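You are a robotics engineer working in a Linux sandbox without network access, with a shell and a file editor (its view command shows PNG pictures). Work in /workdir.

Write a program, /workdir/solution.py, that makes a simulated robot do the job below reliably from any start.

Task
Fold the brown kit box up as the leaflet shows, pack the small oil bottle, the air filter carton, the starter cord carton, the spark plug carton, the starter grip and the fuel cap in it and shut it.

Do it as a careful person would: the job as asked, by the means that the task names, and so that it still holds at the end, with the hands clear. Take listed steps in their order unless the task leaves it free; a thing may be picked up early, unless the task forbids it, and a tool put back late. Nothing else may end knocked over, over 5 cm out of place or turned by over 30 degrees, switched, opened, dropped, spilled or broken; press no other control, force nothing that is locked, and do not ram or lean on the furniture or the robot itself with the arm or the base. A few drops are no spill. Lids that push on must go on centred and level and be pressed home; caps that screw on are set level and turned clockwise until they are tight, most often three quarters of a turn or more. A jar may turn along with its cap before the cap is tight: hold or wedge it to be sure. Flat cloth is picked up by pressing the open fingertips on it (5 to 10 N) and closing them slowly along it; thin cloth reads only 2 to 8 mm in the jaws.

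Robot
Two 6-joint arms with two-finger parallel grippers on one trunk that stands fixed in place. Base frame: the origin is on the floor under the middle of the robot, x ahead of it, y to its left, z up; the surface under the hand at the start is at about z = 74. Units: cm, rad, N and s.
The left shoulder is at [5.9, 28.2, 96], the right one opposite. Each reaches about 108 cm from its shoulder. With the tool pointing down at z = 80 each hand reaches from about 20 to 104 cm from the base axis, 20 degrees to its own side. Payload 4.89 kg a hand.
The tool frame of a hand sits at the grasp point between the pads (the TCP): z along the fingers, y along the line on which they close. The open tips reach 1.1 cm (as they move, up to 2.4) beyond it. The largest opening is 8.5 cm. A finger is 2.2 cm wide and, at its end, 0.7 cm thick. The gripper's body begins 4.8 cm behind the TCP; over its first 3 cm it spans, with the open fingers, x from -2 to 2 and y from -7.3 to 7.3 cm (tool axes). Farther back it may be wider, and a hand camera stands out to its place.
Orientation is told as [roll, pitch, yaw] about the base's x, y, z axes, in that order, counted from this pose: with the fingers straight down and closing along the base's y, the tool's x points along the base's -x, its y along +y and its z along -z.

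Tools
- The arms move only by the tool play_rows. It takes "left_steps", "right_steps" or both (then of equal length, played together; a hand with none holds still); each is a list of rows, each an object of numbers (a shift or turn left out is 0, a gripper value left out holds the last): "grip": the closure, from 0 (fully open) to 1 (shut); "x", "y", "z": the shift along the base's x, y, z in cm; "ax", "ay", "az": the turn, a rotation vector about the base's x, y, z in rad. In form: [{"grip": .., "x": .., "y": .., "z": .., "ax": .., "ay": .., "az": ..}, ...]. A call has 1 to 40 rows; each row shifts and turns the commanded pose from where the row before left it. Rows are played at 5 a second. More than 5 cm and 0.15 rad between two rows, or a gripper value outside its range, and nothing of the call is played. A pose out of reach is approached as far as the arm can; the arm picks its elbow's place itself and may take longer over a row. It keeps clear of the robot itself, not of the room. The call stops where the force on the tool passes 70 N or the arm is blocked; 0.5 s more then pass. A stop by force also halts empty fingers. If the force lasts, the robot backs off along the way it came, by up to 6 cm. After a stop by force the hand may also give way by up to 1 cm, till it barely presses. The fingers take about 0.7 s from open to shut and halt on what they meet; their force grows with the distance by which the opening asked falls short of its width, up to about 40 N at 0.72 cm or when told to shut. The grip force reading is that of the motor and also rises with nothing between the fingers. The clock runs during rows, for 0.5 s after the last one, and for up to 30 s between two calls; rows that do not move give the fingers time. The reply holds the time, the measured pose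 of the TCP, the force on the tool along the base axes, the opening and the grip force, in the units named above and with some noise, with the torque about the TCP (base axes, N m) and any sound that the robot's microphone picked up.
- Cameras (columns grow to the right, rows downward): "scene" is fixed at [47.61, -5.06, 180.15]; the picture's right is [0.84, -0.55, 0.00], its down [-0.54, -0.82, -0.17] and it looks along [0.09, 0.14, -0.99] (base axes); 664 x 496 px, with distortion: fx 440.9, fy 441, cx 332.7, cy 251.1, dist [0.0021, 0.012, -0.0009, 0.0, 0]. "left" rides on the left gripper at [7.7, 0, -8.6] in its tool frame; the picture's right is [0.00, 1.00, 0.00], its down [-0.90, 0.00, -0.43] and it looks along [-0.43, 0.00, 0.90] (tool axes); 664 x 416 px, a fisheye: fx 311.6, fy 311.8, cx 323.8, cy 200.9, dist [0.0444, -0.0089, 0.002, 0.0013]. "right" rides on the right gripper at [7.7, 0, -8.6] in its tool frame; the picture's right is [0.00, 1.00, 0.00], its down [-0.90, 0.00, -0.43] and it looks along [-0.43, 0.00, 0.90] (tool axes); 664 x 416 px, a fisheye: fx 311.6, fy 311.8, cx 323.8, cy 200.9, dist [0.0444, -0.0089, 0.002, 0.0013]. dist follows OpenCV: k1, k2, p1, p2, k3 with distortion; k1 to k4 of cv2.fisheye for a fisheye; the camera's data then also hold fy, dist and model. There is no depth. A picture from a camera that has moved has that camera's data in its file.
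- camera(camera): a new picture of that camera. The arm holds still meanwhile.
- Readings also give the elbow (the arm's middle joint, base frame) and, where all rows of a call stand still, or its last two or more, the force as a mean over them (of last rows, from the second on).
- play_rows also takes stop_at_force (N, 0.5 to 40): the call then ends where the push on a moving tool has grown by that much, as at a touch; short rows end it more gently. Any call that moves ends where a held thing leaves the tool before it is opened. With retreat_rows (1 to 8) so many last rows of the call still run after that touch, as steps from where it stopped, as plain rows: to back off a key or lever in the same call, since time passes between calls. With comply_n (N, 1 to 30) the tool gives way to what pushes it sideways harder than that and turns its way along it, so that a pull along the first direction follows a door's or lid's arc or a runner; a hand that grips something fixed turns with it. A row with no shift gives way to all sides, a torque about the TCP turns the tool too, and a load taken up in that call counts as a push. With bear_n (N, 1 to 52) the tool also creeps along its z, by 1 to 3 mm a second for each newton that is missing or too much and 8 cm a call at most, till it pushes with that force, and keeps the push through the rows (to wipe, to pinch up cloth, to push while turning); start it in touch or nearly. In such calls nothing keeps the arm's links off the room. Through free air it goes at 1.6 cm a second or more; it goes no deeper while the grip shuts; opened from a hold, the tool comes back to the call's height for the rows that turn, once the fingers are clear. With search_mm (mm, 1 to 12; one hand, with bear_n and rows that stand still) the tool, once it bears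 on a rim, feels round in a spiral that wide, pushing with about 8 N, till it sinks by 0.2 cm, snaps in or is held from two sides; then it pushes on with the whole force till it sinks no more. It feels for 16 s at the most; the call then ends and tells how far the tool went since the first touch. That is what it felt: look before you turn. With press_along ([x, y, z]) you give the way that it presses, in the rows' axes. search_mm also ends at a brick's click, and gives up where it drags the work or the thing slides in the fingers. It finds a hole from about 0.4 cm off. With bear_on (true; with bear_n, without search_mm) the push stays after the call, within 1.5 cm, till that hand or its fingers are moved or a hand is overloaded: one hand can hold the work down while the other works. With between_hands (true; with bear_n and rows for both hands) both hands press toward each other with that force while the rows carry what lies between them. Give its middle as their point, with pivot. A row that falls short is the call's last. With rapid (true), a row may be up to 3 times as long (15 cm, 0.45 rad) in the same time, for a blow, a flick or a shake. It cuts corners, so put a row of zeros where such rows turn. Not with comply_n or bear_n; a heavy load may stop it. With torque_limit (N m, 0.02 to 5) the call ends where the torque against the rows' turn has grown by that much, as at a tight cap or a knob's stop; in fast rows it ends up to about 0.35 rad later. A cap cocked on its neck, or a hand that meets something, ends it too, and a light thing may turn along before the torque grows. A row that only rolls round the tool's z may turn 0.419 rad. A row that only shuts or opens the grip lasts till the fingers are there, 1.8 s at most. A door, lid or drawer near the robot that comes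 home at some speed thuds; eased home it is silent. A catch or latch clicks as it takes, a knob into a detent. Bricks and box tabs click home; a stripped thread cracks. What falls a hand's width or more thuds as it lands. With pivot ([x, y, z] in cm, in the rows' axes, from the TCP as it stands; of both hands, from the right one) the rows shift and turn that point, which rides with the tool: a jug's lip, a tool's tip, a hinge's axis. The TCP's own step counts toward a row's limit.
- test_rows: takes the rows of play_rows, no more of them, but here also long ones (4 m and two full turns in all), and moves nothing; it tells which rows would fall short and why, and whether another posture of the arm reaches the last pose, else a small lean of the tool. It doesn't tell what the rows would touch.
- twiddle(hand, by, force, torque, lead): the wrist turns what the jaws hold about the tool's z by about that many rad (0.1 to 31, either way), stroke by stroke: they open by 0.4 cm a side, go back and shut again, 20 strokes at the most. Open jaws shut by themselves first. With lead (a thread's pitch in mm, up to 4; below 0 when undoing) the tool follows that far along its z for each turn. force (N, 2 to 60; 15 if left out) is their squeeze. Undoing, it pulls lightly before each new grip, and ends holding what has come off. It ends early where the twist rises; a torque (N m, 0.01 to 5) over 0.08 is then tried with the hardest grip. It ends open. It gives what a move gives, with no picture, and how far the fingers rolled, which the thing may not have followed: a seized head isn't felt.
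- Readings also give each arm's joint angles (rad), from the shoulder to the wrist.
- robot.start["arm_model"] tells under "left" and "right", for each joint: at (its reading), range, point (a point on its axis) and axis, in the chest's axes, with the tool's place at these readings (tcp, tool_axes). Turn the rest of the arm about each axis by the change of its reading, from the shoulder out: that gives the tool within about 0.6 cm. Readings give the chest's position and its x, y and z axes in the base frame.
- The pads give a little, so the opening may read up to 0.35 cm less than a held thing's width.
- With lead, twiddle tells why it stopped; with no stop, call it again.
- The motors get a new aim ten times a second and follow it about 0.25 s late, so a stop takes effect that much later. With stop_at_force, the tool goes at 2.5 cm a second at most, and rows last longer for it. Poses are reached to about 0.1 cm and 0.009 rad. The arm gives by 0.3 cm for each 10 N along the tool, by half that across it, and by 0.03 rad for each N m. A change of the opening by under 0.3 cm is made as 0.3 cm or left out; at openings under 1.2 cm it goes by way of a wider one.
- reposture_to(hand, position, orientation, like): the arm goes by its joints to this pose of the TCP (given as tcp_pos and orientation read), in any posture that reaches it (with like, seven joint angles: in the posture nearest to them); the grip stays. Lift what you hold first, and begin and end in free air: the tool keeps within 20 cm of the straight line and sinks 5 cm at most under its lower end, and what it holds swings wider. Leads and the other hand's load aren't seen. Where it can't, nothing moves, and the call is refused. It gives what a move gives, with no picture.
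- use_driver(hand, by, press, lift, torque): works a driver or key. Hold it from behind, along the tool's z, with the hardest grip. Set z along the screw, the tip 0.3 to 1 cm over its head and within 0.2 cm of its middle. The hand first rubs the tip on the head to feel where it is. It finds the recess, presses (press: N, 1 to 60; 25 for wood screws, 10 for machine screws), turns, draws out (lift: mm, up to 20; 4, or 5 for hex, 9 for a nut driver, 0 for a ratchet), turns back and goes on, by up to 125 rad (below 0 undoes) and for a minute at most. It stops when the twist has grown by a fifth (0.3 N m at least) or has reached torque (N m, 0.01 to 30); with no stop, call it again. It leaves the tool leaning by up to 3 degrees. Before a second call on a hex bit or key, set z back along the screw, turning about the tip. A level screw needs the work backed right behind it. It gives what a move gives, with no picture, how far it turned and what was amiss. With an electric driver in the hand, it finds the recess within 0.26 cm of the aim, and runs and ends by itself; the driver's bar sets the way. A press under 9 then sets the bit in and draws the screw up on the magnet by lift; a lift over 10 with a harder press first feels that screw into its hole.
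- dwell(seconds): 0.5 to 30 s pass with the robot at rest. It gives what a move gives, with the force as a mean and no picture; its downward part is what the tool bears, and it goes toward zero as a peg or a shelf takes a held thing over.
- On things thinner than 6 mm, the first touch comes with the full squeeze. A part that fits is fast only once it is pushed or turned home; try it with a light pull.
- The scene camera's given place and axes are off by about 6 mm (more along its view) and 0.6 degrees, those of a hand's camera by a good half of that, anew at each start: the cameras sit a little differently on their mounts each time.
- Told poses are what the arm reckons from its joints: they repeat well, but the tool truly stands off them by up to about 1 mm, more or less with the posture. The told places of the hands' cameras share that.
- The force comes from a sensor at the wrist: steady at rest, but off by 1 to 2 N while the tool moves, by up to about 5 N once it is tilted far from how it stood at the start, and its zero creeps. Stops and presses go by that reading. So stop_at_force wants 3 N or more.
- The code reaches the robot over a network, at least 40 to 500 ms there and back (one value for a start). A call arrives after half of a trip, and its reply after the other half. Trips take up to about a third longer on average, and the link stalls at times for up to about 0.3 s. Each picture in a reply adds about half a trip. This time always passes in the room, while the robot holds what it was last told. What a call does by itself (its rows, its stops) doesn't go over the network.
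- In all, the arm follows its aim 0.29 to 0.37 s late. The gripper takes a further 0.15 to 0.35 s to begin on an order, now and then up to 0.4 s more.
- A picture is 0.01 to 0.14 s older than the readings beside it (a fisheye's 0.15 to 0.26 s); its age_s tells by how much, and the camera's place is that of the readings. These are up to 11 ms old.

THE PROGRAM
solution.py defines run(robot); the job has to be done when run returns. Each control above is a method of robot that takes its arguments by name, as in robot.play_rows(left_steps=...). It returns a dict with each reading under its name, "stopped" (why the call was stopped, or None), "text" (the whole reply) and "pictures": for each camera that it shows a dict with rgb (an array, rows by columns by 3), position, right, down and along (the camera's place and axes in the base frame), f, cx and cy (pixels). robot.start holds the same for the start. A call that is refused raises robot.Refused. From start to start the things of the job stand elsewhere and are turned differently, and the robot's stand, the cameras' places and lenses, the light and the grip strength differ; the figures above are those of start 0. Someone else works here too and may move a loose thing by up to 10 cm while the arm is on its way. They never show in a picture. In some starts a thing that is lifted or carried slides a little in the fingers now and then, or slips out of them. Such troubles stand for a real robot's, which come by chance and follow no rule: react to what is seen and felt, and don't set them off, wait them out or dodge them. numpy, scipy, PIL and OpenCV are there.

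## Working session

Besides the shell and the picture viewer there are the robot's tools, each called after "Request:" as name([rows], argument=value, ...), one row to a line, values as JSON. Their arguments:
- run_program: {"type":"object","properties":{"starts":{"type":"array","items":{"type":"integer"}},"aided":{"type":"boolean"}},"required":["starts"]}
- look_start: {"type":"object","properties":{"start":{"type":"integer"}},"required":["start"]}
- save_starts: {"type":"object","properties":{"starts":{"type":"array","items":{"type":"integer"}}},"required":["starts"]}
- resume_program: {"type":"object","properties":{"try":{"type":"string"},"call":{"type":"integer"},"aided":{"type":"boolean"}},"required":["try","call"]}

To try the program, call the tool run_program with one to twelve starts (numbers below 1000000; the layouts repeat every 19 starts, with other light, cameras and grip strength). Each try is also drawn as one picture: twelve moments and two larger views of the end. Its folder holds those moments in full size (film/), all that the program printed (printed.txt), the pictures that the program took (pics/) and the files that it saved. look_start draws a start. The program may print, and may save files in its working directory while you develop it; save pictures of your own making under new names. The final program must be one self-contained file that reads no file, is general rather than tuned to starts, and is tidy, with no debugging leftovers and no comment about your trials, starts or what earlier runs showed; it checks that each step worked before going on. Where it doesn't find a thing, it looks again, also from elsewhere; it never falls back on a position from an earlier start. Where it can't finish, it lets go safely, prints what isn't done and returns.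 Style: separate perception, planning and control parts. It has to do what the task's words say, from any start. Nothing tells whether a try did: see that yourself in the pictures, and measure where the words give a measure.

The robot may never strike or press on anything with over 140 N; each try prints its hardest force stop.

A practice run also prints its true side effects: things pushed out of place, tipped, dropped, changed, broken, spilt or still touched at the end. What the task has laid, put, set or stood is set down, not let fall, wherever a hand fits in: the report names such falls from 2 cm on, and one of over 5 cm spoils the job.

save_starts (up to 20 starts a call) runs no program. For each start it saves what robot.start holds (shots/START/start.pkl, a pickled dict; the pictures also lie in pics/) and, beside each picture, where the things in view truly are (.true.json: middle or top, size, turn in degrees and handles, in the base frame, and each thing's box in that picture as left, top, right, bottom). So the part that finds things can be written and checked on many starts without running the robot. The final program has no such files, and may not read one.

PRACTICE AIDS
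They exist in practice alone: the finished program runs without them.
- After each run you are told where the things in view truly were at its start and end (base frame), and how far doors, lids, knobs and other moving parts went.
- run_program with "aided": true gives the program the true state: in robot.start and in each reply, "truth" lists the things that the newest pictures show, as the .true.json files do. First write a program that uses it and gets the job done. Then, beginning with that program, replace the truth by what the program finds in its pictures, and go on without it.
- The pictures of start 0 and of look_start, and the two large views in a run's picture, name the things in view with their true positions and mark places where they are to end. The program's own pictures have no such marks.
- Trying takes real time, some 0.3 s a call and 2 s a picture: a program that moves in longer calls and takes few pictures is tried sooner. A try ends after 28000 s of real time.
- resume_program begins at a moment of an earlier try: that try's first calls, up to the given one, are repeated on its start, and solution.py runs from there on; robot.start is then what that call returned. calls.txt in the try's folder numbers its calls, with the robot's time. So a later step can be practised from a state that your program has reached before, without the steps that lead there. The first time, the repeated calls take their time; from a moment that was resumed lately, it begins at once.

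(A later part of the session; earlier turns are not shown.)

```bash
cd /workdir; cat src/b_see.py; cat src/b_see2.py
```

```text
# ----------------------------------------------------------------------------
# Perception: views, the table and the box
# ----------------------------------------------------------------------------

class Camera:
    """What has been learnt about a hand's camera."""

    def __init__(self):
        self.mount = np.zeros(6)    # shift (cm) and turn (rad) from its told place, in its own axes
        self.tint = np.zeros(3)     # the bare table's log colour in its pictures, with a mean of zero


class View:
    """A picture from a hand's camera, taken with open jaws."""
    CLEAR_OF_JAWS = np.array([[1.2, -0.8], [1.2, 0.31], [0.59, 0.29], [0.43, 0.09], [0.30, 0.09], [0.26, 0.29], [0.33, 0.50]])

    def __init__(self, picture, camera):
        self.camera = camera
        self.told_place = np.array(picture['position'], float)
        self.told_axes = np.array([picture['right'], picture['down'], picture['along']], float).T
        self.focal, self.centre = np.array([picture['f'], picture['fy']]), np.array([picture['cx'], picture['cy']])
        self.distortion = np.array(picture['dist'][:4], float)
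        self.rgb = np.asarray(picture['rgb'], np.float32)
        soft = cv2.GaussianBlur(self.rgb, (0, 0), 0.8) + 8
        self.warmth = np.log(soft[..., 0] / soft[..., 2])
        self.usable = self._usable()

    def _usable(self):
        outline = np.vstack([self.CLEAR_OF_JAWS, self.CLEAR_OF_JAWS[::-1] * [-1, 1]]) * self.focal + self.centre
        mask = cv2.fillPoly(np.zeros(self.warmth.shape, np.float32), [outline.astype(np.int32)], 1.0)
        rows, columns = np.indices(mask.shape)
        mask[np.hypot(columns - self.centre[0], rows - self.centre[1]) > 1.05 * self.focal[0]] = 0
        return mask

    @property
    def place(self):
        return self.told_place + self.told_axes @ self.camera.mount[:3]

    def pixels(self, points, mount=None):
        mount = self.camera.mount if mount is None else mount
        seen = ((points - self.told_place) @ self.told_axes - mount[:3]) @ Rotation.from_rotvec(mount[3:]).as_matrix()
        off_axis = np.hypot(seen[..., 0], seen[..., 1]) + 1e-9
        angle = np.minimum(np.arctan2(off_axis, seen[..., 2]), 1.5)
        radius = angle * np.polyval(np.r_[self.distortion[::-1], 1.0], angle ** 2)
        return seen[..., :2] * (radius / off_axis)[..., None] * self.focal + self.centre

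    def sample(self, image, points):
        """The image's values at a 2-D array of points, and which of them are in sight."""
        where = self.pixels(points).astype(np.float32)
        values = cv2.remap(image, where, None, cv2.INTER_LINEAR, borderMode=cv2.BORDER_REPLICATE)
        return values, cv2.remap(self.usable, where, None, cv2.INTER_LINEAR) > 0.99


def level_grid(low, high, step, height):
    """Points on a level plane; x grows along the columns and y along the rows."""
    x, y = np.meshgrid(np.arange(low[0], high[0], step), np.arange(low[1], high[1], step))
    return np.dstack([x, y, np.full(x.shape, TABLE_Z + height)])


def find_table_edge(views):
    """The x at which the table begins: there the grey floor gives way to its warmer top."""
    grid = level_grid((20, -50), (75, 50), 0.25, 0.0)
    rises = []
    for view in views:
        warmth, seen = view.sample(view.warmth, grid)
        warmth = cv2.blur(warmth, (5, 9))
        rise = np.roll(warmth, -6, 1) - np.roll(warmth, 6, 1)
        rises.append(np.where(ndimage.minimum_filter(seen, 17, mode='constant'), rise, np.nan)[::8])
    rises = np.vstack(rises)
    known = np.isfinite(rises).sum(0) >= 20
    profile = np.nanpercentile(rises[:, known], 40, axis=0)
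    if profile.max() < 0.04:
        return None
    columns = grid[0, known, 0]
    near = (abs(columns - columns[profile.argmax()]) < 2.5) & (profile > profile.max() / 2)
    return float(np.average(columns[near], weights=profile[near]))


def learn_tint(camera, views, table_edge, frame):
    """Takes the table's colour from the strips before and behind the flat blank."""
    grid = level_grid((table_edge + 3, -50), (table_edge + 35, 50), 1.0, 0.0)
    along = frame.local(grid)[..., 1]
    samples = [view.sample(view.rgb, grid) for view in views if view.camera is camera]
    colours = np.log(np.vstack([rgb[seen & ((along < -21) | (along > 35))] for rgb, seen in samples]) + 6)
    camera.tint = np.median(colours - colours.mean(1, keepdims=True), axis=0)


class Outline:
    """Outer edges of the box, given for u > 0 from the front to the lid, with the card on their inner side."""

    def __init__(self, edges, height, sides=(1, -1), spacing=0.8):
        points, normals = [], []
        for start, end in np.array(edges, float):
            length = np.linalg.norm(end - start)
            count = max(1, int(length / spacing))
            points += [start + (end - start) * (k + 0.5) / count for k in range(count)]
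            normals += [np.array([end[1] - start[1], start[0] - end[0]]) / length] * count
        self.height = height
        self.points, self.normals = (np.vstack([np.c_[np.array(half) * [side, 1], np.zeros(len(half))] for side in sides])
                                     for half in (points, normals))

    def seen_from(self, view, frame):
        """Points of the silhouette in the box frame: the foot of a face that looks at the camera, else its top."""
        facing = np.sum((frame.local(view.place) - self.points) * self.normals, axis=1) > 0
        return self.points + np.outer(np.where(facing, 0.0, self.height), W)


FRONT_EDGES = [((0, -18.8), (3.7, -18.8)), ((7.9, -18.8), (9.6, -18.8)), ((10.08, -18.3), (10.3, -14.8))]
SIDE_EDGES = [((11.6, -13.7), (14.1, -13.7)), ((15.55, -11.2), (15.55, -8.4)), ((15.75, -7.4), (15.75, 7.4)),
              ((15.55, 8.4), (15.55, 11.2)), ((14.1, 13.7), (12.3, 13.7))]
WING_EDGES = [((14.45, 19.1), (14.45, 25.8)), ((14.0, 26.4), (10.9, 27.6))]
FLAP_EDGES = [((9.5, 29.35), (8.65, 32.3)), ((8.1, 32.8), (0, 32.8))]
FRONT_WALL_EDGES = [((0, -8.3), (9.8, -8.3))]
SIDE_WALL_EDGES = [((10.8, -7.2), (10.8, 7.2))]
RIM = WALL + CARD / 2

BLANK = Outline(FRONT_EDGES + SIDE_EDGES + WING_EDGES + FLAP_EDGES, CARD)
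FLAT_FRONT = Outline(FRONT_EDGES, CARD)
FLAT_LID = Outline(WING_EDGES + FLAP_EDGES, CARD)
FLAT_FLAP = Outline(FLAP_EDGES, CARD)
FLAT_WINGS = {su: Outline(WING_EDGES, CARD, (su,)) for su in (1, -1)}
STRAIGHT_EARS = {(su, sv): Outline([sorted([(11.1, 8.8 * sv), (11.1, 11.2 * sv)])], RIM - 0.2, (su,), 0.3)
                 for su in (1, -1) for sv in (1, -1)}
FRONT_WALL = Outline(FRONT_WALL_EDGES, RIM)
TRAY = Outline(FRONT_WALL_EDGES + SIDE_WALL_EDGES, RIM)
SHUT_BOX = Outline(FRONT_WALL_EDGES + SIDE_WALL_EDGES + [((9.8, 8.3), (0, 8.3))], RIM)


def search_box(views, outlines, low, high, headings):
    """The rough place between two corners at which the outlines best part card from table."""
    step, reach = 0.5, 36.0
    grid = level_grid(np.subtract(low, reach), np.add(high, reach), step, outlines[0].height)
    total, weight = np.zeros(grid.shape[:2], np.float32), np.full(grid.shape[:2], 0.5, np.float32)
    for view in views:
        warmth, seen = view.sample(view.warmth, grid)
        seen = seen.astype(np.float32)
        around = cv2.GaussianBlur(warmth * seen, (0, 0), 5) / (cv2.GaussianBlur(seen, (0, 0), 5) + 1e-6)
        total += np.clip(warmth - around, -0.08, 0.08) * seen
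        weight += seen
    points, normals = np.vstack([outline.points for outline in outlines]), np.vstack([outline.normals for outline in outlines])
    best = (-np.inf, None)
    for angle in headings:
        kernel = np.zeros((int(2 * reach / step) + 1,) * 2, np.float32)
        for offset in (-1.2, -0.6, 0.6, 1.2):
            spots = BoxFrame(reach, reach, angle).points(points + offset * normals) / step
            np.add.at(kernel, tuple(np.round(spots[:, 1::-1]).astype(int).T), -np.sign(offset))
        _, score, _, (column, row) = cv2.minMaxLoc(cv2.matchTemplate(total / weight, kernel, cv2.TM_CCORR))
        if score > best[0]:
            best = (score, BoxFrame(low[0] + column * step, low[1] + row * step, angle))
    return best[1]


def edge_offsets(view, frame, outline, span):
    """How far outside each outline point the card ends (nan where it doesn't within `span`), and which are in sight."""
    points, step = outline.seen_from(view, frame), 0.04
    across = np.arange(-span - 0.6, span + 0.601, step)
    along = np.cross(W, outline.normals)
    profile, in_sight = 0.0, True
    for shift in (-0.3, -0.1, 0.1, 0.3):
        line = (points + shift * along)[:, None] + across[:, None] * outline.normals[:, None]
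        warmth, seen = view.sample(view.warmth, frame.points(line))
        profile, in_sight = profile + warmth / 4, in_sight & seen.all(1)
    margin, rows = int(0.6 / step), np.arange(len(points))
    fall = -ndimage.gaussian_filter1d(profile, 0.15 / step, axis=1, order=1)
    peak = fall[:, margin:-margin].argmax(1) + margin
    level = ndimage.uniform_filter1d(profile, 7, axis=1)
    drop = level[rows, peak - 11] - level[rows, peak + 11]
    found = in_sight & (drop > 0.09) & (peak > margin) & (peak < len(across) - margin - 1)
    return np.where(found, across[peak], np.nan), in_sight


@dataclass
class Sighting:
    """Views in which the box lay at one place."""
    views: list
    outlines: tuple
    frame: BoxFrame


def fit_box(sightings, calibrate=False):
    """Sharpens the sightings' frames on the card's edges; `calibrate` also corrects the cameras' mounts."""
    cameras = list(dict.fromkeys(view.camera for sighting in sightings for view in sighting.views)) if calibrate else []
    spread = np.tile([0.35, 0.35, 0.35, 0.007, 0.007, 0.007], len(cameras))
    for span in (1.6, 0.8, 0.45, 0.35):
        edges = [(index, view, _edge_lines(view, sighting.frame, outline, span))
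                 for index, sighting in enumerate(sightings) for view in sighting.views for outline in sighting.outlines]
        start = np.array([(sighting.frame.x, sighting.frame.y, sighting.frame.heading) for sighting in sightings]).ravel()

        def misfit(values):
            frames = [BoxFrame(*row) for row in values[:start.size].reshape(-1, 3)]
            trial = dict(zip(cameras, values[start.size:].reshape(-1, 6)))
            errors = [np.sum((view.pixels(frames[index].points(points), trial.get(view.camera)) - found) * normals, axis=1)
                      for index, view, (points, found, normals) in edges]
            return np.concatenate(errors + [0.05 * (values[:start.size] - start), values[start.size:] / spread])

        values = least_squares(misfit, np.concatenate([start] + [camera.mount for camera in cameras]), x_scale=np.r_[np.ones(start.size), spread],
                               loss='soft_l1' if span > 1 else 'cauchy', f_scale=max(1.0, 2 * span), max_nfev=25).x
        for sighting, row in zip(sightings, values[:start.size].reshape(-1, 3)):
            sighting.frame = BoxFrame(*row)
        for camera, row in zip(cameras, values[start.size:].reshape(-1, 6)):
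            camera.mount = row


def _edge_lines(view, frame, outline, span):
    """Outline points whose edge was found, with the edge's place and normal in the picture."""
    offsets = edge_offsets(view, frame, outline, span)[0]
    found = np.isfinite(offsets)
    points, normals = outline.seen_from(view, frame)[found], outline.normals[found]
    edge = points + offsets[found, None] * normals
    where = view.pixels(frame.points(edge))
    along = view.pixels(frame.points(edge + 0.1 * np.cross(W, normals))) - where
    return points, where, along[:, ::-1] * [1, -1] / np.linalg.norm(along, axis=1, keepdims=True)


def support(views, frame, outline, tolerance=0.3):
    """The share of the outline's points in sight at which the card does end."""
    results = [edge_offsets(view, frame, outline, tolerance + 0.1) for view in views]
    found = sum(np.isfinite(offsets).sum() for offsets, _ in results)
    return found / max(sum(in_sight.sum() for _, in_sight in results), 0.4 * len(outline.points))

# ----------------------------------------------------------------------------
# Perception: the parts
# ----------------------------------------------------------------------------

def block(left, right, near, far):
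    return np.array([(left, near), (right, near), (right, far), (left, far)], float)


def disc(radius):
    angles = np.arange(0, 360, 20)
    return radius * np.c_[cosd(angles), sind(angles)]


@dataclass(frozen=True, eq=False)
class Part:
    """A part as it lies on the table.

    `patches` are the convex pieces that show its colour, each with its lowest
    and highest level. The jaws take it across its width, `grasp` from its middle.
    A match counts from `fair` on.
    """
    name: str
    length: float
    width: float
    height: float
    colour: str
    patches: tuple
    grasp: float = 0.0
    fair: float = 0.7

    @property
    def round(self):
        return self.length == self.width


def carton(name, length, width, height, colour):
    return Part(name, length, width, height, colour, ((block(-length / 2, length / 2, -width / 2, width / 2), 0.0, height),))


BOTTLE = Part('oil bottle', 8.0, 3.6, 2.1, 'white', ((block(-3.35, 1.45, -1.35, 1.35), 2.1, 2.1),), -0.7, 0.78)
FILTER = carton('air filter carton', 5.8, 4.2, 2.0, 'blue')
CORD = carton('starter cord carton', 6.6, 3.0, 2.0, 'green')
PLUG = carton('spark plug carton', 8.0, 2.2, 2.2, 'yellow')
GRIP = Part('starter grip', 6.2, 3.0, 1.8, 'black', (
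    (np.array([(-3.1, 1.48), (3.1, 1.48), (3.1, 0.35), (0.95, 0.0), (-0.95, 0.0), (-3.1, 0.35)]), 0.1, 1.7),
    (np.array([(-0.95, 0.0), (0.95, 0.0), (0.68, -1.48), (-0.68, -1.48)]), 0.1, 1.7)), 0.0, 0.75)
CAP = Part('fuel cap', 4.1, 4.1, 2.1, 'red', ((disc(2.03), 0.0, 1.6),))
PARTS = (BOTTLE, FILTER, CORD, PLUG, GRIP, CAP)


@dataclass(frozen=True)
class Found:
    """Where a part was seen, and how well its shape matched (0 to 1)."""
    x: float
    y: float
    heading: float
    match: float

    @property
    def xy(self):
        return np.array([self.x, self.y])


def colour_mask(levels, seen, colour):
    """Which pixels have a colour; `levels` are log colours in which the table is grey."""
    red, green, blue = np.moveaxis(levels, -1, 0)
    masks = {'blue': (blue - red > 0.36) & (blue - green > 0.12),
             'green': (green - red > 0.14) & (2 * green - red - blue > 0.16),
             'yellow': (green - blue > 0.4) & (red - green < 0.42 * (green - blue)) & (red > green - 0.1),
             'red': (red - green > 0.55) & (red - blue > 0.45)}
    if colour != 'black':
        return masks[colour] & seen
    brightest = levels.max(-1)
    return (brightest < np.median(brightest[seen]) - 0.55) & (red - blue < 0.4) & (blue - red < 0.75) & (green - red < 0.45) & seen


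def brush(radius):
    return cv2.getStructuringElement(cv2.MORPH_ELLIPSE, (2 * int(round(radius)) + 1,) * 2)


def filled(mask, largest):
    """The mask's blobs up to a size, each grown to its convex hull."""
    result = np.zeros_like(mask)
    for contour in cv2.findContours(mask, cv2.RETR_EXTERNAL, cv2.CHAIN_APPROX_SIMPLE)[0]:
        hull = cv2.convexHull(contour)
        if cv2.contourArea(hull) < largest:
            cv2.fillConvexPoly(result, hull, 1)
    return result


class ShapeMatcher:
    """Matches a part's silhouette to the blobs of its colour in one view."""

    def __init__(self, view, part, low, high, step, floor):
        self.part, self.low, self.step, self.floor = part, np.array(low, float), step, floor
        self.eye = view.place - TABLE_Z * W
        rgb, self.seen = view.sample(view.rgb, level_grid(low, high, step, floor + part.height))
        self.levels = np.log(cv2.GaussianBlur(rgb, (0, 0), 0.1 / step) + 6) - view.camera.tint
        self.mask = self._blobs() if self.seen.any() else self.seen.astype(np.uint8)

    def _blobs(self):
        mask = colour_mask(self.levels, self.seen, self.part.colour).astype(np.uint8)
        mask = cv2.morphologyEx(mask, cv2.MORPH_OPEN, brush(0.1 / self.step))
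        if self.part.colour == 'black':
            return cv2.morphologyEx(mask, cv2.MORPH_CLOSE, brush(0.35 / self.step))
        return filled(cv2.morphologyEx(mask, cv2.MORPH_CLOSE, brush(0.6 / self.step)), 90 / self.step ** 2)

    def matches(self):
        areas = [cv2.contourArea(np.float32(corners)) for corners, _, _ in self.part.patches]
        own_middle = np.average([corners.mean(0) for corners, _, _ in self.part.patches], axis=0, weights=areas)
        _, _, stats, middles = cv2.connectedComponentsWithStats(self.mask)
        sizes = stats[:, cv2.CC_STAT_AREA] * self.step ** 2 / sum(areas)
        return [self._settle(self.low + middle * self.step, own_middle) for middle, size in zip(middles[1:], sizes[1:]) if 0.45 < size < 2.6]

    def _settle(self, middle, own_middle):
        starts = [np.r_[middle - turn(W, angle)[:2, :2] @ own_middle, angle] for angle in range(0, 1 if self.part.round else 360, 12)]
        place = max(starts, key=self._score)
        best = self._score(place)
        moves = np.vstack([np.diag([1, 1, 14.0]), -np.diag([1, 1, 14.0])])
        for size in (0.5, 0.25, 0.12, 0.06):
            while True:
                score, index = max((self._score(place + size * move), index) for index, move in enumerate(moves))
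                if score <= best + 1e-4:
                    break
                best, place = score, place + size * moves[index]
        return Found(*place, best)

    def _cells(self, place, points, level):
        """Where points of the part, at a height, show in the grid that lies level with its top."""
        placed = points @ turn(W, place[2])[:2, :2].T + place[:2] - self.eye[:2]
        drop = self.eye[2] - self.floor
        return (self.eye[:2] + placed * (drop - self.part.height) / (drop - level) - self.low) / self.step

    def _score(self, place):
        """Shared over joint area of the part's silhouette and the mask round it."""
        reach = int(6.0 / self.step)
        corner = np.round((place[:2] - self.low) / self.step).astype(int) - reach
        if corner.min() < 0 or (corner + 2 * reach > self.mask.shape[::-1]).any():
            return 0.0
        shape = np.zeros((8 * reach, 8 * reach), np.uint8)
        for corners, bottom, top in self.part.patches:
            cells = (np.vstack([self._cells(place, corners, level) for level in (bottom, top)]) - corner) * 4 + 1.5
            cv2.fillConvexPoly(shape, cv2.convexHull(np.round(cells * 8).astype(np.int32)), 255, shift=3)
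        shape = cv2.resize(shape, (2 * reach, 2 * reach), interpolation=cv2.INTER_AREA) / 255.0
        size = 2 * int(0.9 / self.step) + 1
        window = np.s_[corner[1]:corner[1] + 2 * reach, corner[0]:corner[0] + 2 * reach]
        mask = self.mask[window] * cv2.dilate((shape > 0).astype(np.uint8), np.ones((size, size), np.uint8))
        return float(np.minimum(shape, mask).sum() / np.maximum(shape, mask).sum())


def spots(left, right, near, far):
    x, y = np.meshgrid(np.linspace(left, right, 1 + round((right - left) / 0.3)), np.linspace(near, far, 1 + round((far - near) / 0.3)))
    return np.c_[x.ravel(), y.ravel()]


class BottleMatcher(ShapeMatcher):
    """Matches the bottle's pattern: in blue light, a dark label in a white rim and a dark cap on a white neck."""
    PATTERN = (  # spots, their height, their shade
        (np.vstack([spots(-3.1, 1.2, y, y) for y in (-1.1, 0.0, 1.1)] + [spots(x, x, -1.1, 1.1) for x in (-3.1, 1.2)]), 2.1, -1.0),
        (np.vstack([spots(-3.3, 1.4, y, y) for y in (-1.58, 1.58)]), 2.1, 1.0),
        (np.vstack([spots(x, x, -1.3, 1.3) for x in (-3.62, 1.72)]), 2.1, 1.0),
        (spots(3.05, 3.65, -0.5, 0.5), 1.3, -1.0),
        (np.vstack([spots(3.0, 4.2, y, y) for y in (-1.5, 1.5)] + [spots(4.7, 4.7, -1.2, 1.2)]), 1.3, 0.3))

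    def _blobs(self):
        blue = np.where(self.seen, self.levels[..., 2], np.median(self.levels[self.seen, 2])).astype(np.float32)
        around = cv2.morphologyEx(blue, cv2.MORPH_CLOSE, np.ones((int(4.2 / self.step) | 1,) * 2, np.uint8))
        return cv2.morphologyEx((around - cv2.GaussianBlur(blue, (0, 0), 0.3 / self.step) > 0.5).astype(np.uint8), cv2.MORPH_OPEN, brush(0.65 / self.step))

    def _score(self, place):
        """The correlation of the picture with the pattern, each of whose regions counts alike."""
        cells = np.vstack([self._cells(place, points, level) for points, level, _ in self.PATTERN]).T[::-1]
        shades, weights = np.concatenate([[(shade, 1 / len(points))] * len(points) for points, _, shade in self.PATTERN]).T
        weights = weights * ndimage.map_coordinates(self.seen, cells, order=0)
        if weights.sum() < 0.94 * len(self.PATTERN):
            return 0.0
        spread = np.cov(np.exp(ndimage.map_coordinates(self.levels[..., 2], cells, order=1)), shades, aweights=weights)
        return float(spread[0, 1] / np.sqrt(spread[0, 0] * spread[1, 1] + 1e-9))


def part_matches(view, part, low, high, step, floor):
    """Fair matches of a part between two corners of a view."""
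    matcher = BottleMatcher if part is BOTTLE else ShapeMatcher
    matches = matcher(view, part, np.subtract(low, 6.5), np.add(high, 6.5), step, floor).matches()
    return [found for found in matches if found.match > part.fair]


def find_part(views, part, low, high, step, floor=0.0):
    """The best supported match of a part between two corners, or None."""
    matches = [found for view in views for found in part_matches(view, part, low, high, step, floor)]

    def backing(found):
        return sum((other.match - part.fair) ** 2 for other in matches if np.linalg.norm(other.xy - found.xy) < 2.0) + 0.01 * found.match

    return max(matches, key=backing, default=None)
```

```bash
cd /workdir; cat runs/041_start7/log.txt | cut -c1-220 | tail -75
```

```text
>> ears before [np.float64(0.43), np.float64(0.29)]
#97  227s L(-10.0,-5.5,10.0) F(0,-0,-1) g1.7/0 lfe=-23 box=(54.3, 8.9, 74.1, 179.0, 0)
#98  235s L(10.3,-5.5,9.9) F(0,-0,-1) g1.7/0 rfe=88
#99  238s L(0.2,-8.9,27.9) F(0,-0,-1) g8.5/0 rfe=87
#100  shot left 
>> sharpen True err(-0.1,-0.0,0.2) [1.0]
>> ears after [np.float64(0.0), np.float64(0.43)]
== fold_front call 100 t 238 err(-0.1,-0.0,0.2) lbe=86 rfe=87 lfe=-23 ls=88 rs=87 rbe=87
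#101  243s L(0.1,-15.3,1.8) F(-0,-4,2) g7.1/2 
#102  245s L(0.1,-15.1,1.7) F(-2,-15,-0) g7.4/7 
#103  250s L(0.1,-9.8,7.1) F(0,-2,3) g7.2/2 iw=15 fw=2 wt=75
#104  252s L(0.1,-16.0,4.4) F(0,-0,-0) g7.0/0 iw=4 wt=36 fw=1
#105  259s L(-0.0,-16.3,3.5) F(-1,2,1) g0.3/17 iw=7 wt=40
#106  268s L(-0.1,-12.4,10.2) F(-0,-0,-0) g4.5/0 iw=2 wt=29 fw=44 rs=86 ls=82 box=(54.4, 8.9, 74.1, 179.0, 0)
#107  269s L(-0.0,-13.0,13.7) F(-0,-0,-1) g4.5/0 
#108  276s L(-0.1,-6.9,3.8) F(1,1,2) g2.9/2 !! stopped in row 31 (left hand): the held thing left the tool; the commanded pose is now the measured  iw=77 fw=88 wt=78 bw=1 rfe=90 rs=90 box=(54.4, 8.9, 74.3, 179.0, 1)
#109  280s L(-0.1,-7.7,3.5) F(-1,-6,0) g0.9/22 iw=110 fw=90 wt=70
#110  284s L(-0.0,-7.5,11.9) F(1,-0,-1) g3.0/0 wt=71 iw=108 ls=76
#111  285s L(-0.1,-7.9,7.9) F(3,-2,13) g0.0/12 !! heard: click, click wt=81 iw=98 bw=0 box=(54.4, 8.8, 74.3, 179.0, 1)
#112  288s L(-0.1,-7.9,7.9) F(4,-2,20) g0.0/12 
#113  290s L(-0.1,-7.9,7.8) F(7,-3,35) g0.0/13 wt=86 iw=93 fw=89 box=(54.5, 8.8, 74.3, 179.0, 1)
#114  295s L(0.2,-9.1,27.2) F(0,-0,-0) g8.5/0 bw=1 rs=89 box=(54.4, 8.9, 74.3, 179.0, 1)
#115  shot left 
>> front 2 1.0 0.76
>> sharpen True err(-1.3,0.2,0.3) [0.65]
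== pack call 115 t 295 err(-1.3,0.2,0.3) lbe=86 iw=93 wt=86 fw=89 rfe=90 lfe=-23 ls=76 rs=89 rbe=87 bw=1
#116  299s L(0.1,-9.0,28.0) F(1,0,-0) g8.5/0 R(-0.2,19.4,29.5) F(0,-0,0) g8.5/0 lfe=-40 box=(54.3, 8.9, 74.3, 179.0, 1)
#117  shot left 
#118  shot right 
>> sharpen False err(-1.4,0.2,0.3) [0.22, 0.52]
>> sharpen False err(1.6,-0.2,3.3) [0.37, 0.43]
#119  302s L(-3.4,-8.4,28.0) F(0,-0,-0) g8.5/0 R(-2.2,20.0,29.5) F(0,-0,0) g8.5/0 
#120  shot left 
#121  shot right 
>> sharpen False err(-1.4,0.2,0.3) [0.22, 0.52]
>> sharpen False err(1.6,-0.2,3.3) [0.38, 0.43]
#122  305s L(-0.3,-8.5,36.0) F(-0,-0,-1) g8.5/0 R(0.8,19.9,37.5) F(-0,0,0) g8.5/0 
#123  shot left 
#124  shot right 
>> sharpen True err(-0.2,0.0,0.1) [0.98, 0.71]
#125  309s L(-1.4,-33.2,24.0) F(-0,-0,-0) g8.5/0 
#126  313s R(7.9,48.3,14.4) F(0,-1,1) g8.5/0 
#127  shot right 
>> find oil bottle 0.1,-0.0,0/0.96 (array([ 7.68, 47.98,  1.  ]), 36, 0)
#128  316s R(7.9,48.3,7.0) F(-0,-1,1) g5.2/0 
#129  319s R(8.0,48.3,4.4) F(0,-0,1) g5.2/0 
#130  322s R(8.0,48.3,4.5) F(0,-1,3) g2.9/0 
#131  325s R(8.1,48.3,14.4) F(0,-1,0) g4.6/0 
#132  326s L(-1.4,-33.2,24.0) F(0,-0,-1) g8.5/0 
#133  328s R(8.1,48.3,14.4) F(-0,-1,1) g8.5/0 
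#134  shot right 
>> find oil bottle 0.1,0.0,0/0.96 (array([ 7.68, 48.08,  1.  ]), 36, 0)
#135  331s R(8.0,48.3,7.0) F(0,-0,2) g5.2/0 
#136  333s R(8.0,48.3,4.4) F(-0,-1,1) g5.2/0 
#137  335s R(8.0,48.3,4.5) F(-0,-1,2) g2.9/0 
#138  338s R(8.0,48.3,14.4) F(0,-0,0) g4.6/0 
#139  339s L(-1.4,-33.2,24.0) F(0,0,-1) g8.5/0 
#140  341s R(8.0,48.3,14.4) F(0,-0,1) g8.5/0 
#141  shot right 
>> find oil bottle 0.1,-0.0,0/0.96 (array([ 7.58, 48.18,  1.  ]), 36, 0)
#142  344s R(7.9,48.5,7.0) F(-1,-0,1) g5.2/0 
#143  346s R(7.9,48.5,4.5) F(-0,-0,1) g5.2/0 
#144  348s R(7.9,48.5,4.5) F(0,-1,1) g2.9/0 
#145  352s R(7.9,48.5,14.5) F(-0,-0,1) g4.6/0 
#146  353s L(-1.4,-33.2,24.0) F(0,-0,-0) g8.5/0 
#147  355s R(7.9,48.5,14.5) F(-0,-0,1) g8.5/0 
#148  shot right 
>> find oil bottle 0.2,0.0,-1/0.96 (array([ 7.58, 48.28,  1.  ]), 37, 0)
#149  358s R(7.8,48.6,7.1) F(-1,0,1) g5.2/0 
#150  360s R(7.8,48.6,4.5) F(-1,-1,1) g5.2/0 
#151  362s R(7.8,48.6,4.5) F(-0,-1,2) g2.9/0 
#152  365s R(7.8,48.6,14.5) F(-0,-1,0) g4.6/0 
== FAIL pack Trouble('the oil bottle could not be gripped') lbe=86 iw=93 wt=86 fw=89 rfe=90 box=(54.3, 8.9, 74.3, 179.0, 1) lfe=-40 ls=76 rs=89 rbe=87 bw=1
== END t 365 lbe=86 iw=93 wt=86 fw=89 rfe=90 box=(54.3, 8.9, 74.3, 179.0, 1) lfe=-40 ls=76 rs=89 rbe=87 bw=1
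== parts oil[7.3, 48.3, 1.0] filt[9.8, -32.5, 1.0] cord[-9.3, -34.4, 1.0] plug[-8.0, -47.5, 1.1] star[-1.6, 42.9, 0.9] fuel[-15.5, 36.5, 1.1]
```

```bash
cd /workdir; cat runs/041_start6/log.txt | cut -c1-200 | tail -22; echo; grep -A22 '== fold_ears' runs/041_start9/log.txt | cut -c1-200; grep -B3 -A12 'def ear' w/lib1.py | head -60
```

```text
#7  shot right 
#8  15s L(70.0,32.1,110.0) F(-0,-0,1) g8.5/0 R(69.9,-32.0,110.0) F(-0,0,-1) g8.5/0 
#9  shot left 
#10  shot right 
== clear_working_area call 10 t 15 err(0.1,-0.1,0.2) 
#11  23s L(4.9,51.1,24.0) F(-0,-1,0) g8.5/0 
#12  26s R(3.8,-26.0,12.8) F(-0,-0,-0) g8.5/0 
#13  shot right 
>> find oil bottle -0.1,-0.1,0/0.94 (array([  3.28, -26.48,   1.  ]), -60, 0)
#14  29s R(3.7,-26.1,5.5) F(1,-0,0) g5.2/0 
#15  32s R(3.7,-26.1,2.8) F(1,-1,1) g5.2/0 
#16  34s R(3.7,-26.1,2.8) F(1,-1,1) g2.9/0 
#17  37s R(3.8,-26.1,12.8) F(0,-0,-0) g4.6/0 
#18  39s L(4.9,51.1,24.0) F(-0,-1,0) g8.5/0 
#19  41s R(3.8,-26.1,12.9) F(1,-1,1) g8.5/0 
#20  shot right 
>> find oil bottle NONE (array([  1.32, -34.9 ,   1.  ]), -63, 0)
#21  44s L(4.9,51.1,24.0) F(0,-1,0) g8.5/0 R(3.8,-26.1,22.0) F(1,-1,-0) g8.5/0 
#22  46s L(-0.9,41.2,30.4) F(1,-1,1) g8.5/0 R(-2.5,-20.0,27.6) F(1,-0,0) g8.5/0 !! right hand out of reach, approached as far as the arm can: row 9 (row 9: joint 6 at its end (1 is at the shoulder); s
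== FAIL clear_working_area Trouble('right hand out of reach, approached as far as the arm can: row 9 (row 9: joint 6 at its end (1 is at the shoulder); short by 1.2 cm and 0.157 rad)') box=(59.8, -9.1
== END t 46 box=(59.8, -9.1, 74.1, -8.0, 0)
== parts oil[1.2, -35.0, 1.0] filt[19.6, 37.3, 1.0] cord[12.0, 49.3, 1.0] plug[3.5, 40.6, 1.1] star[-7.5, -33.3, 0.9] fuel[-20.7, -17.5, 1.0]

== fold_ears call 50 t 132 err(0.1,-0.0,0.2) rbe=-23 rs=87 rfe=-23 lfe=-20 ls=86 lbe=-20
#51  135s R(-0.0,19.5,28.0) F(-0,-0,-0) g8.5/0 
#52  shot right 
>> sharpen True err(-0.1,-0.0,0.2) [0.92]
>> ears before [np.float64(0.57), np.float64(0.57)]
#53  144s R(-10.2,5.5,10.1) F(-0,-0,0) g1.7/0 lbe=88
#54  148s R(9.0,7.6,5.1) F(1,-1,2) g4.5/2 !! stopped in row 20 (left hand): the force on the tool passed its limit at 70 N (the readings are from rbe=10 rs=86 lbe=86 box=(69.9, 4.1, 74.1, 180.0, 0)
== FAIL fold_ears Trouble('stopped in row 20 (left hand): the force on the tool passed its limit at 70 N (the readings are from after the stop); the commanded pose is now the measured one') rbe=10 rs=
== END t 148 rbe=10 rs=86 box=(69.9, 4.1, 74.1, 180.0, 0) rfe=-23 lfe=-20 ls=86 lbe=86
== parts oil[-32.9, 36.2, 1.0] filt[2.0, -30.5, 1.0] cord[-24.6, -43.7, 1.0] plug[-9.8, -32.6, 1.1] star[6.3, 42.0, 0.9] fuel[-4.7, 42.1, 1.1]
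        if su<0: x.go('cross',L=[Way(tips_at([0,6,8],Rw)),Way(above(side_panel(su,2.5).approach(90)[0].pose,10))])
        lift(x,'L',side_panel(su,1.5),90)
        over(x,'L',side_panel(su,2.3),Rw,165,4,75)
def ears(x,sv,k):
    for su in (-1,1):
        w=plan_ear(su,sv)
        x.go('sweep',**{k:w[:9]}); x.go('pinch',**{k:w[9:11]}); x.go('off',**{k:w[11:]})

def bend_inner(x):
    p=Panel(np.array([0,-13.26,0.]),-V,5.65); R=hand_down(0)
    lift(x,'F',p,0)
    over(x,'F',p,R,105,0,40)
def fork(x,d=2.2):
    x.go('tofork',F=[Way(forking(0,48,8,3),gap=3.)])
    x.go('in',F=[Way(forking(0,48,d+.15,3),10),Way(forking(0,48,d,1.5),gap=1.5,rest=.2)])
    x.go('shut',F=[Way(forking(0,48,d,.3),gap=0,rest=.8)])
```

View /workdir/w/leaf016.png

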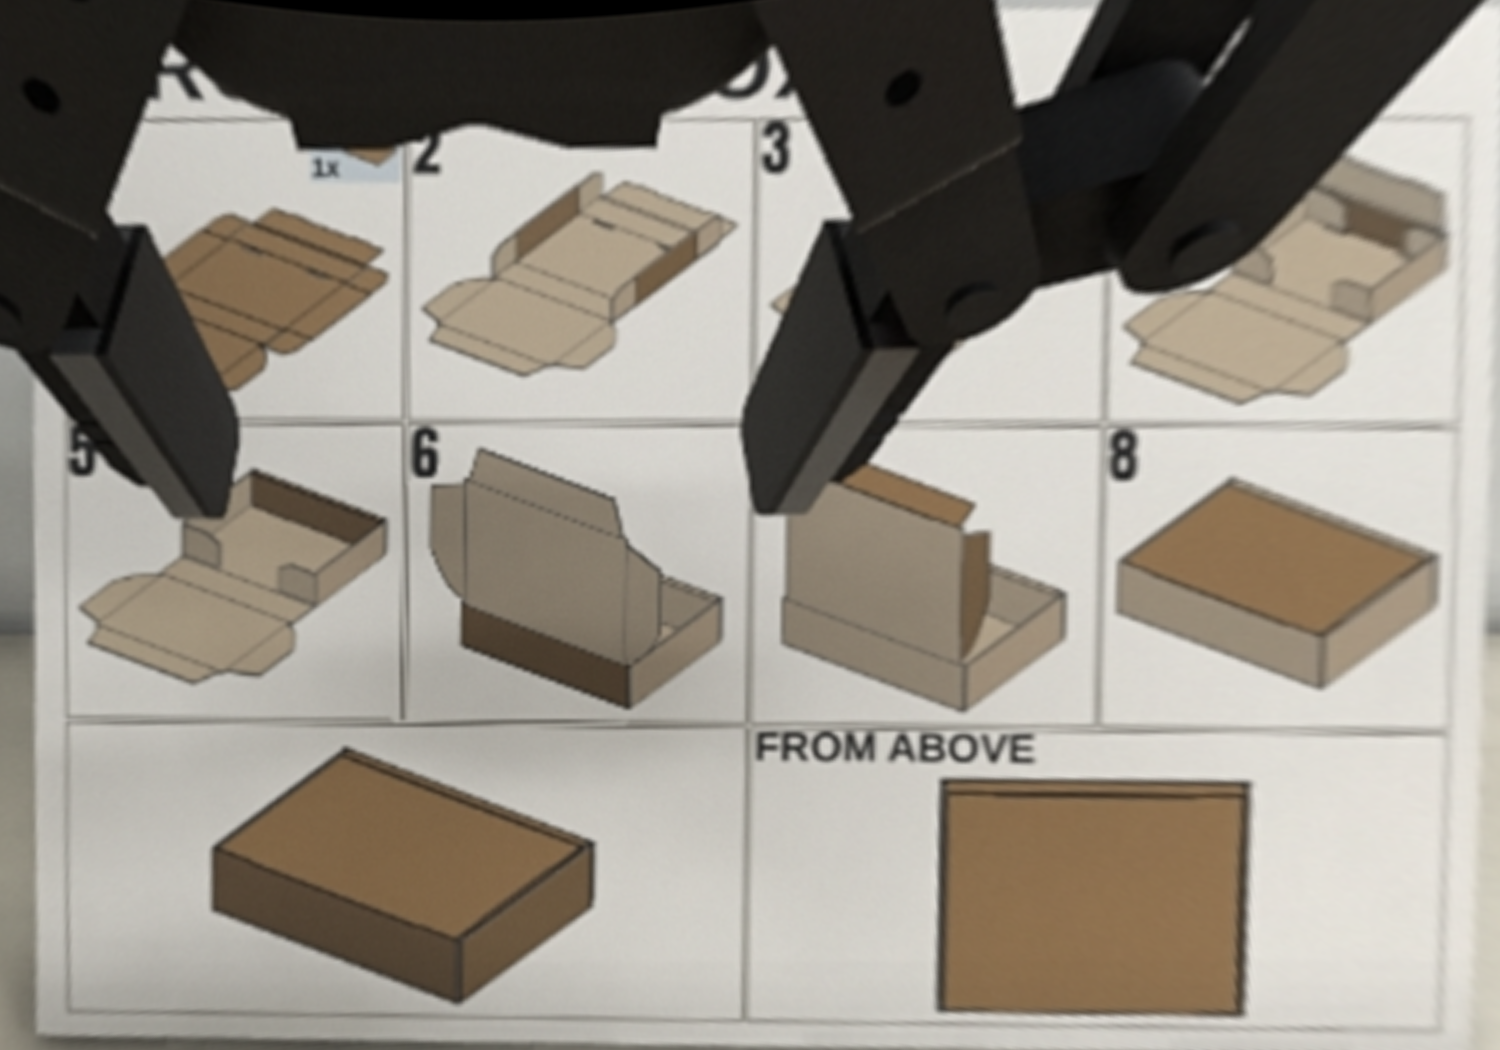

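```bash
cd /workdir; cat w/data.py | head -40; sed -n 1,200p w/fake2.py
```

```text
import pickle,glob,numpy as np,cv2,sys
sys.path.insert(0,'/workdir/w')
from cam import Cam
def shots(i,run='039'): return pickle.load(open(f'/workdir/runs/{run}_start{i}/shots.pkl','rb'))
IDS=[0,2,3,5,6,7,9,10,12,15,16,17]
def grid(ims,n,f='w/r.png',s=1):
    ims=[cv2.resize(i,None,fx=s,fy=s,interpolation=cv2.INTER_AREA) for i in ims]
    while len(ims)%n: ims.append(ims[0]*0)
    cv2.imwrite(f,np.vstack([np.hstack(ims[k:k+n]) for k in range(0,len(ims),n)])[:,:,::-1])
import sys,types,os; sys.path.insert(0,'/workdir/w')
from fake import *
os.chdir('/workdir')
src=''.join(open('src/'+f).read() for f in sorted(os.listdir('src')) if f[1]=='_')
for i in map(int,sys.argv[1:]):
    m=types.ModuleType('sol'); sys.modules['sol']=m; exec(src,m.__dict__); T=truth(i); f=Fake(i,False); b=T['brown kit box']; B=[]
    m.DBG=m.INHAND=lambda *a:None; m.View=lambda *a:None; m.fit_box=m.learn_tint=lambda *a,**k:None
    m.support=lambda v,fr,o,*a:0. if (o in m.STRAIGHT_EARS.values() and 'ears' in a) else 1.
    m.find_table_edge=lambda v:b['centre'][0]-21; m.search_box=lambda *a:m.BoxFrame(*b['centre'][:2],b['yaw']+90)
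    i0=m.Bench.__init__
    def init(s,r): i0(s,r); B.append(s)
    m.Bench.__init__=init; m.is_packed=lambda *a:True
    def fp(v,p,*a):
        t=T['small oil bottle' if p is m.BOTTLE else p.name]; return B[0].parts.get(p) or m.Found(*t['centre'][:2],t['yaw'],1.)
    m.find_part=fp; m.Arms.GIVE=0; rng=np.random.default_rng(0)
    m.Arms.force=lambda s,h:np.array([0,0,30+1000*rng.random()]); m.Arms.gap=lambda s,h:f.g[h]+.6 if f.g[h]>.1 else .5
    if os.environ.get('PATCH'): exec(os.environ['PATCH'])
    pr=f.play_rows; out=[]
    def play(**kw):
        import traceback
        r=pr(**kw); c,e=f.worst[-1]; j7=max(abs(a.q[5]) for a in f.arm.values())
        if c<float(os.environ.get("C",4.5)) or e>.1 or j7>2.9: out.append('%s:c%.1f%s%s'%('/'.join(f'{k.name[-9:]}{k.lineno}' for k in traceback.extract_stack()[2:-1] if k.name not in('follow','move','<lambda>','<genexpr>','_attempt')),c,' reach%.1f'%e if e>.1 else '',' j7 %.2f'%j7 if j7>2.9 else ''))
        return r
    f.play_rows=play; m.print=lambda *a:out.append(a[0][:60]); m.run(f); print(i,'calls',f.n,'t',round(f.t),out,flush=True)
```

```bash
cd /workdir; for s in 0 7 9; do echo "# $s"; sed -n '/== square_blank/,/== fold_sides/p' runs/041_start$s/log.txt | grep -v shot | cut -c1-150; done; grep -m1 -n box= runs/041_start{0,7,9}/log.txt | cut -c1-200
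```

```text
# 0
== square_blank call 34 t 64 err(0.0,-0.1,0.3) 
#35  68s L(0.2,-9.1,1.5) F(1,-1,8) g8.6/1 R(0.2,23.0,1.5) F(1,-1,4) g8.5/2 
#36  73s L(-2.2,-11.2,1.4) F(1,0,8) g8.6/1 R(18.7,13.1,1.5) F(-3,1,5) g8.5/2 box=(65.4, 6.0, 74.1, -162.0, 0)
#37  77s L(-2.2,-11.3,28.1) F(0,0,-0) g8.5/0 R(14.6,11.8,28.1) F(0,-0,-0) g8.5/0 box=(65.4, 6.0, 74.2, -162.0, 0)
>> sharpen False err(1.4,-1.2,-18.0) [0.08]
>> sharpen True err(-0.0,-0.0,-0.1) [0.96]
#40  82s L(0.1,-9.1,1.5) F(1,-1,6) g8.6/0 R(0.1,23.0,1.4) F(2,-1,6) g8.6/2 box=(65.4, 6.0, 74.1, -162.0, 0)
#41  86s L(-1.3,-9.8,1.5) F(3,-0,7) g8.6/1 R(9.6,20.2,1.5) F(-3,2,6) g8.5/2 box=(64.5, 6.4, 74.1, -171.0, 0)
#42  90s L(-1.3,-9.8,28.2) F(0,0,-1) g8.5/0 R(7.4,17.4,28.2) F(-0,0,-0) g8.5/0 box=(64.4, 6.4, 74.1, -171.0, 0)
>> sharpen False err(0.6,-0.4,-9.0) [0.17]
>> sharpen True err(-0.1,-0.0,0.3) [0.99]
#45  95s L(0.1,-9.1,1.5) F(1,-1,6) g8.6/1 R(0.1,23.0,1.4) F(1,0,6) g8.6/3 
#46  97s L(-0.7,-9.3,1.5) F(2,0,5) g8.6/1 R(4.9,22.2,1.5) F(-3,1,5) g8.5/2 box=(64.1, 6.5, 74.1, -175.0, 0)
#47  101s L(-0.9,-9.4,28.2) F(0,0,-0) g8.5/0 R(3.9,18.8,28.1) F(1,0,-1) g8.5/0 box=(64.1, 6.5, 74.2, -175.0, 0)
>> sharpen True err(0.0,-0.0,-0.6) [0.99]
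#50  106s L(0.0,-9.1,1.5) F(1,-3,6) g8.6/1 R(0.2,23.0,1.4) F(1,0,6) g8.6/2 box=(64.1, 6.5, 74.1, -175.0, 0)
#51  107s L(-0.3,-9.3,1.5) F(3,1,7) g8.6/1 R(2.5,22.6,1.5) F(-4,1,6) g8.5/2 box=(63.8, 6.6, 74.1, -178.0, 0)
#52  112s L(-0.4,-9.3,28.2) F(-0,0,-0) g8.5/0 R(1.9,19.2,28.1) F(1,-0,-1) g8.5/0 
>> sharpen True err(-0.1,-0.0,0.0) [0.98]
== fold_sides call 54 t 112 err(-0.1,-0.0,0.0) 
# 7
== square_blank call 63 t 116 err(0.1,-0.0,0.4) 
#64  120s L(0.1,-9.0,1.5) F(1,0,7) g8.6/0 R(0.2,23.0,1.5) F(2,1,10) g8.6/0 
#65  124s L(6.6,3.4,1.4) F(-2,-3,8) g8.6/1 R(-5.3,33.0,1.5) F(2,-3,7) g8.6/1 box=(54.1, 8.9, 74.1, 178.0, 0)
#66  128s L(5.9,1.9,28.1) F(0,0,0) g8.5/0 R(-3.6,28.7,28.1) F(0,0,0) g8.5/0 box=(54.0, 8.8, 74.2, 179.0, 0)
>> sharpen True err(-0.0,0.1,-0.4) [0.9]
== fold_sides call 68 t 128 err(-0.0,-0.0,-0.4) 
# 9
== square_blank call 22 t 48 err(-0.0,0.0,-0.4) 
#23  51s L(0.1,-9.0,1.5) F(2,-1,8) g8.6/1 R(0.1,23.0,1.5) F(2,-0,9) g8.6/1 
#24  55s L(5.7,-10.4,1.5) F(-3,1,7) g8.6/0 R(12.4,21.0,1.5) F(-4,1,7) g8.6/1 box=(70.1, 3.2, 74.2, -177.0, 0)
#25  60s L(5.0,-10.2,28.0) F(-1,0,-0) g8.5/0 R(10.5,17.8,28.0) F(0,0,-0) g8.5/0 box=(70.0, 3.2, 74.2, -177.0, 0)
>> sharpen True err(-0.0,0.0,0.5) [1.0]
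#28  66s L(0.1,-9.0,1.5) F(3,-1,10) g8.6/0 R(0.2,23.0,1.5) F(2,-0,10) g8.6/2 box=(70.0, 3.2, 74.1, -177.0, 0)
#29  67s L(0.5,-9.4,1.5) F(-3,1,7) g8.6/1 R(2.7,22.5,1.5) F(-4,2,9) g8.6/2 box=(69.4, 3.3, 74.1, -179.0, 0)
#30  72s L(0.3,-9.5,28.0) F(-0,0,-0) g8.5/0 R(2.2,19.1,28.0) F(-0,0,-0) g8.5/0 box=(69.3, 3.3, 74.2, -179.0, 0)
>> sharpen True err(-0.0,-0.0,0.3) [1.0]
== fold_sides call 32 t 72 err(-0.0,-0.1,0.2) 
runs/041_start0/log.txt:3:#1  2s L(69.0,28.1,98.6) F(0,0,0) g8.5/0 R(56.7,-18.8,97.9) F(-0,0,0) g8.5/0 box=(68.6, 5.3, 74.1, -144.0, 0)
runs/041_start7/log.txt:3:#1  2s L(61.8,39.3,102.8) F(0,-0,-0) g8.5/0 R(65.4,-14.4,97.9) F(0,0,-0) g8.5/0 box=(59.9, 16.8, 74.1, 160.0, 0)
runs/041_start9/log.txt:3:#1  1s L(65.3,33.9,106.1) F(0,-0,0) g8.5/0 R(64.8,-26.7,98.7) F(0,0,-0) g8.5/0 box=(75.9, 3.4, 74.1, -169.0, 0)
```

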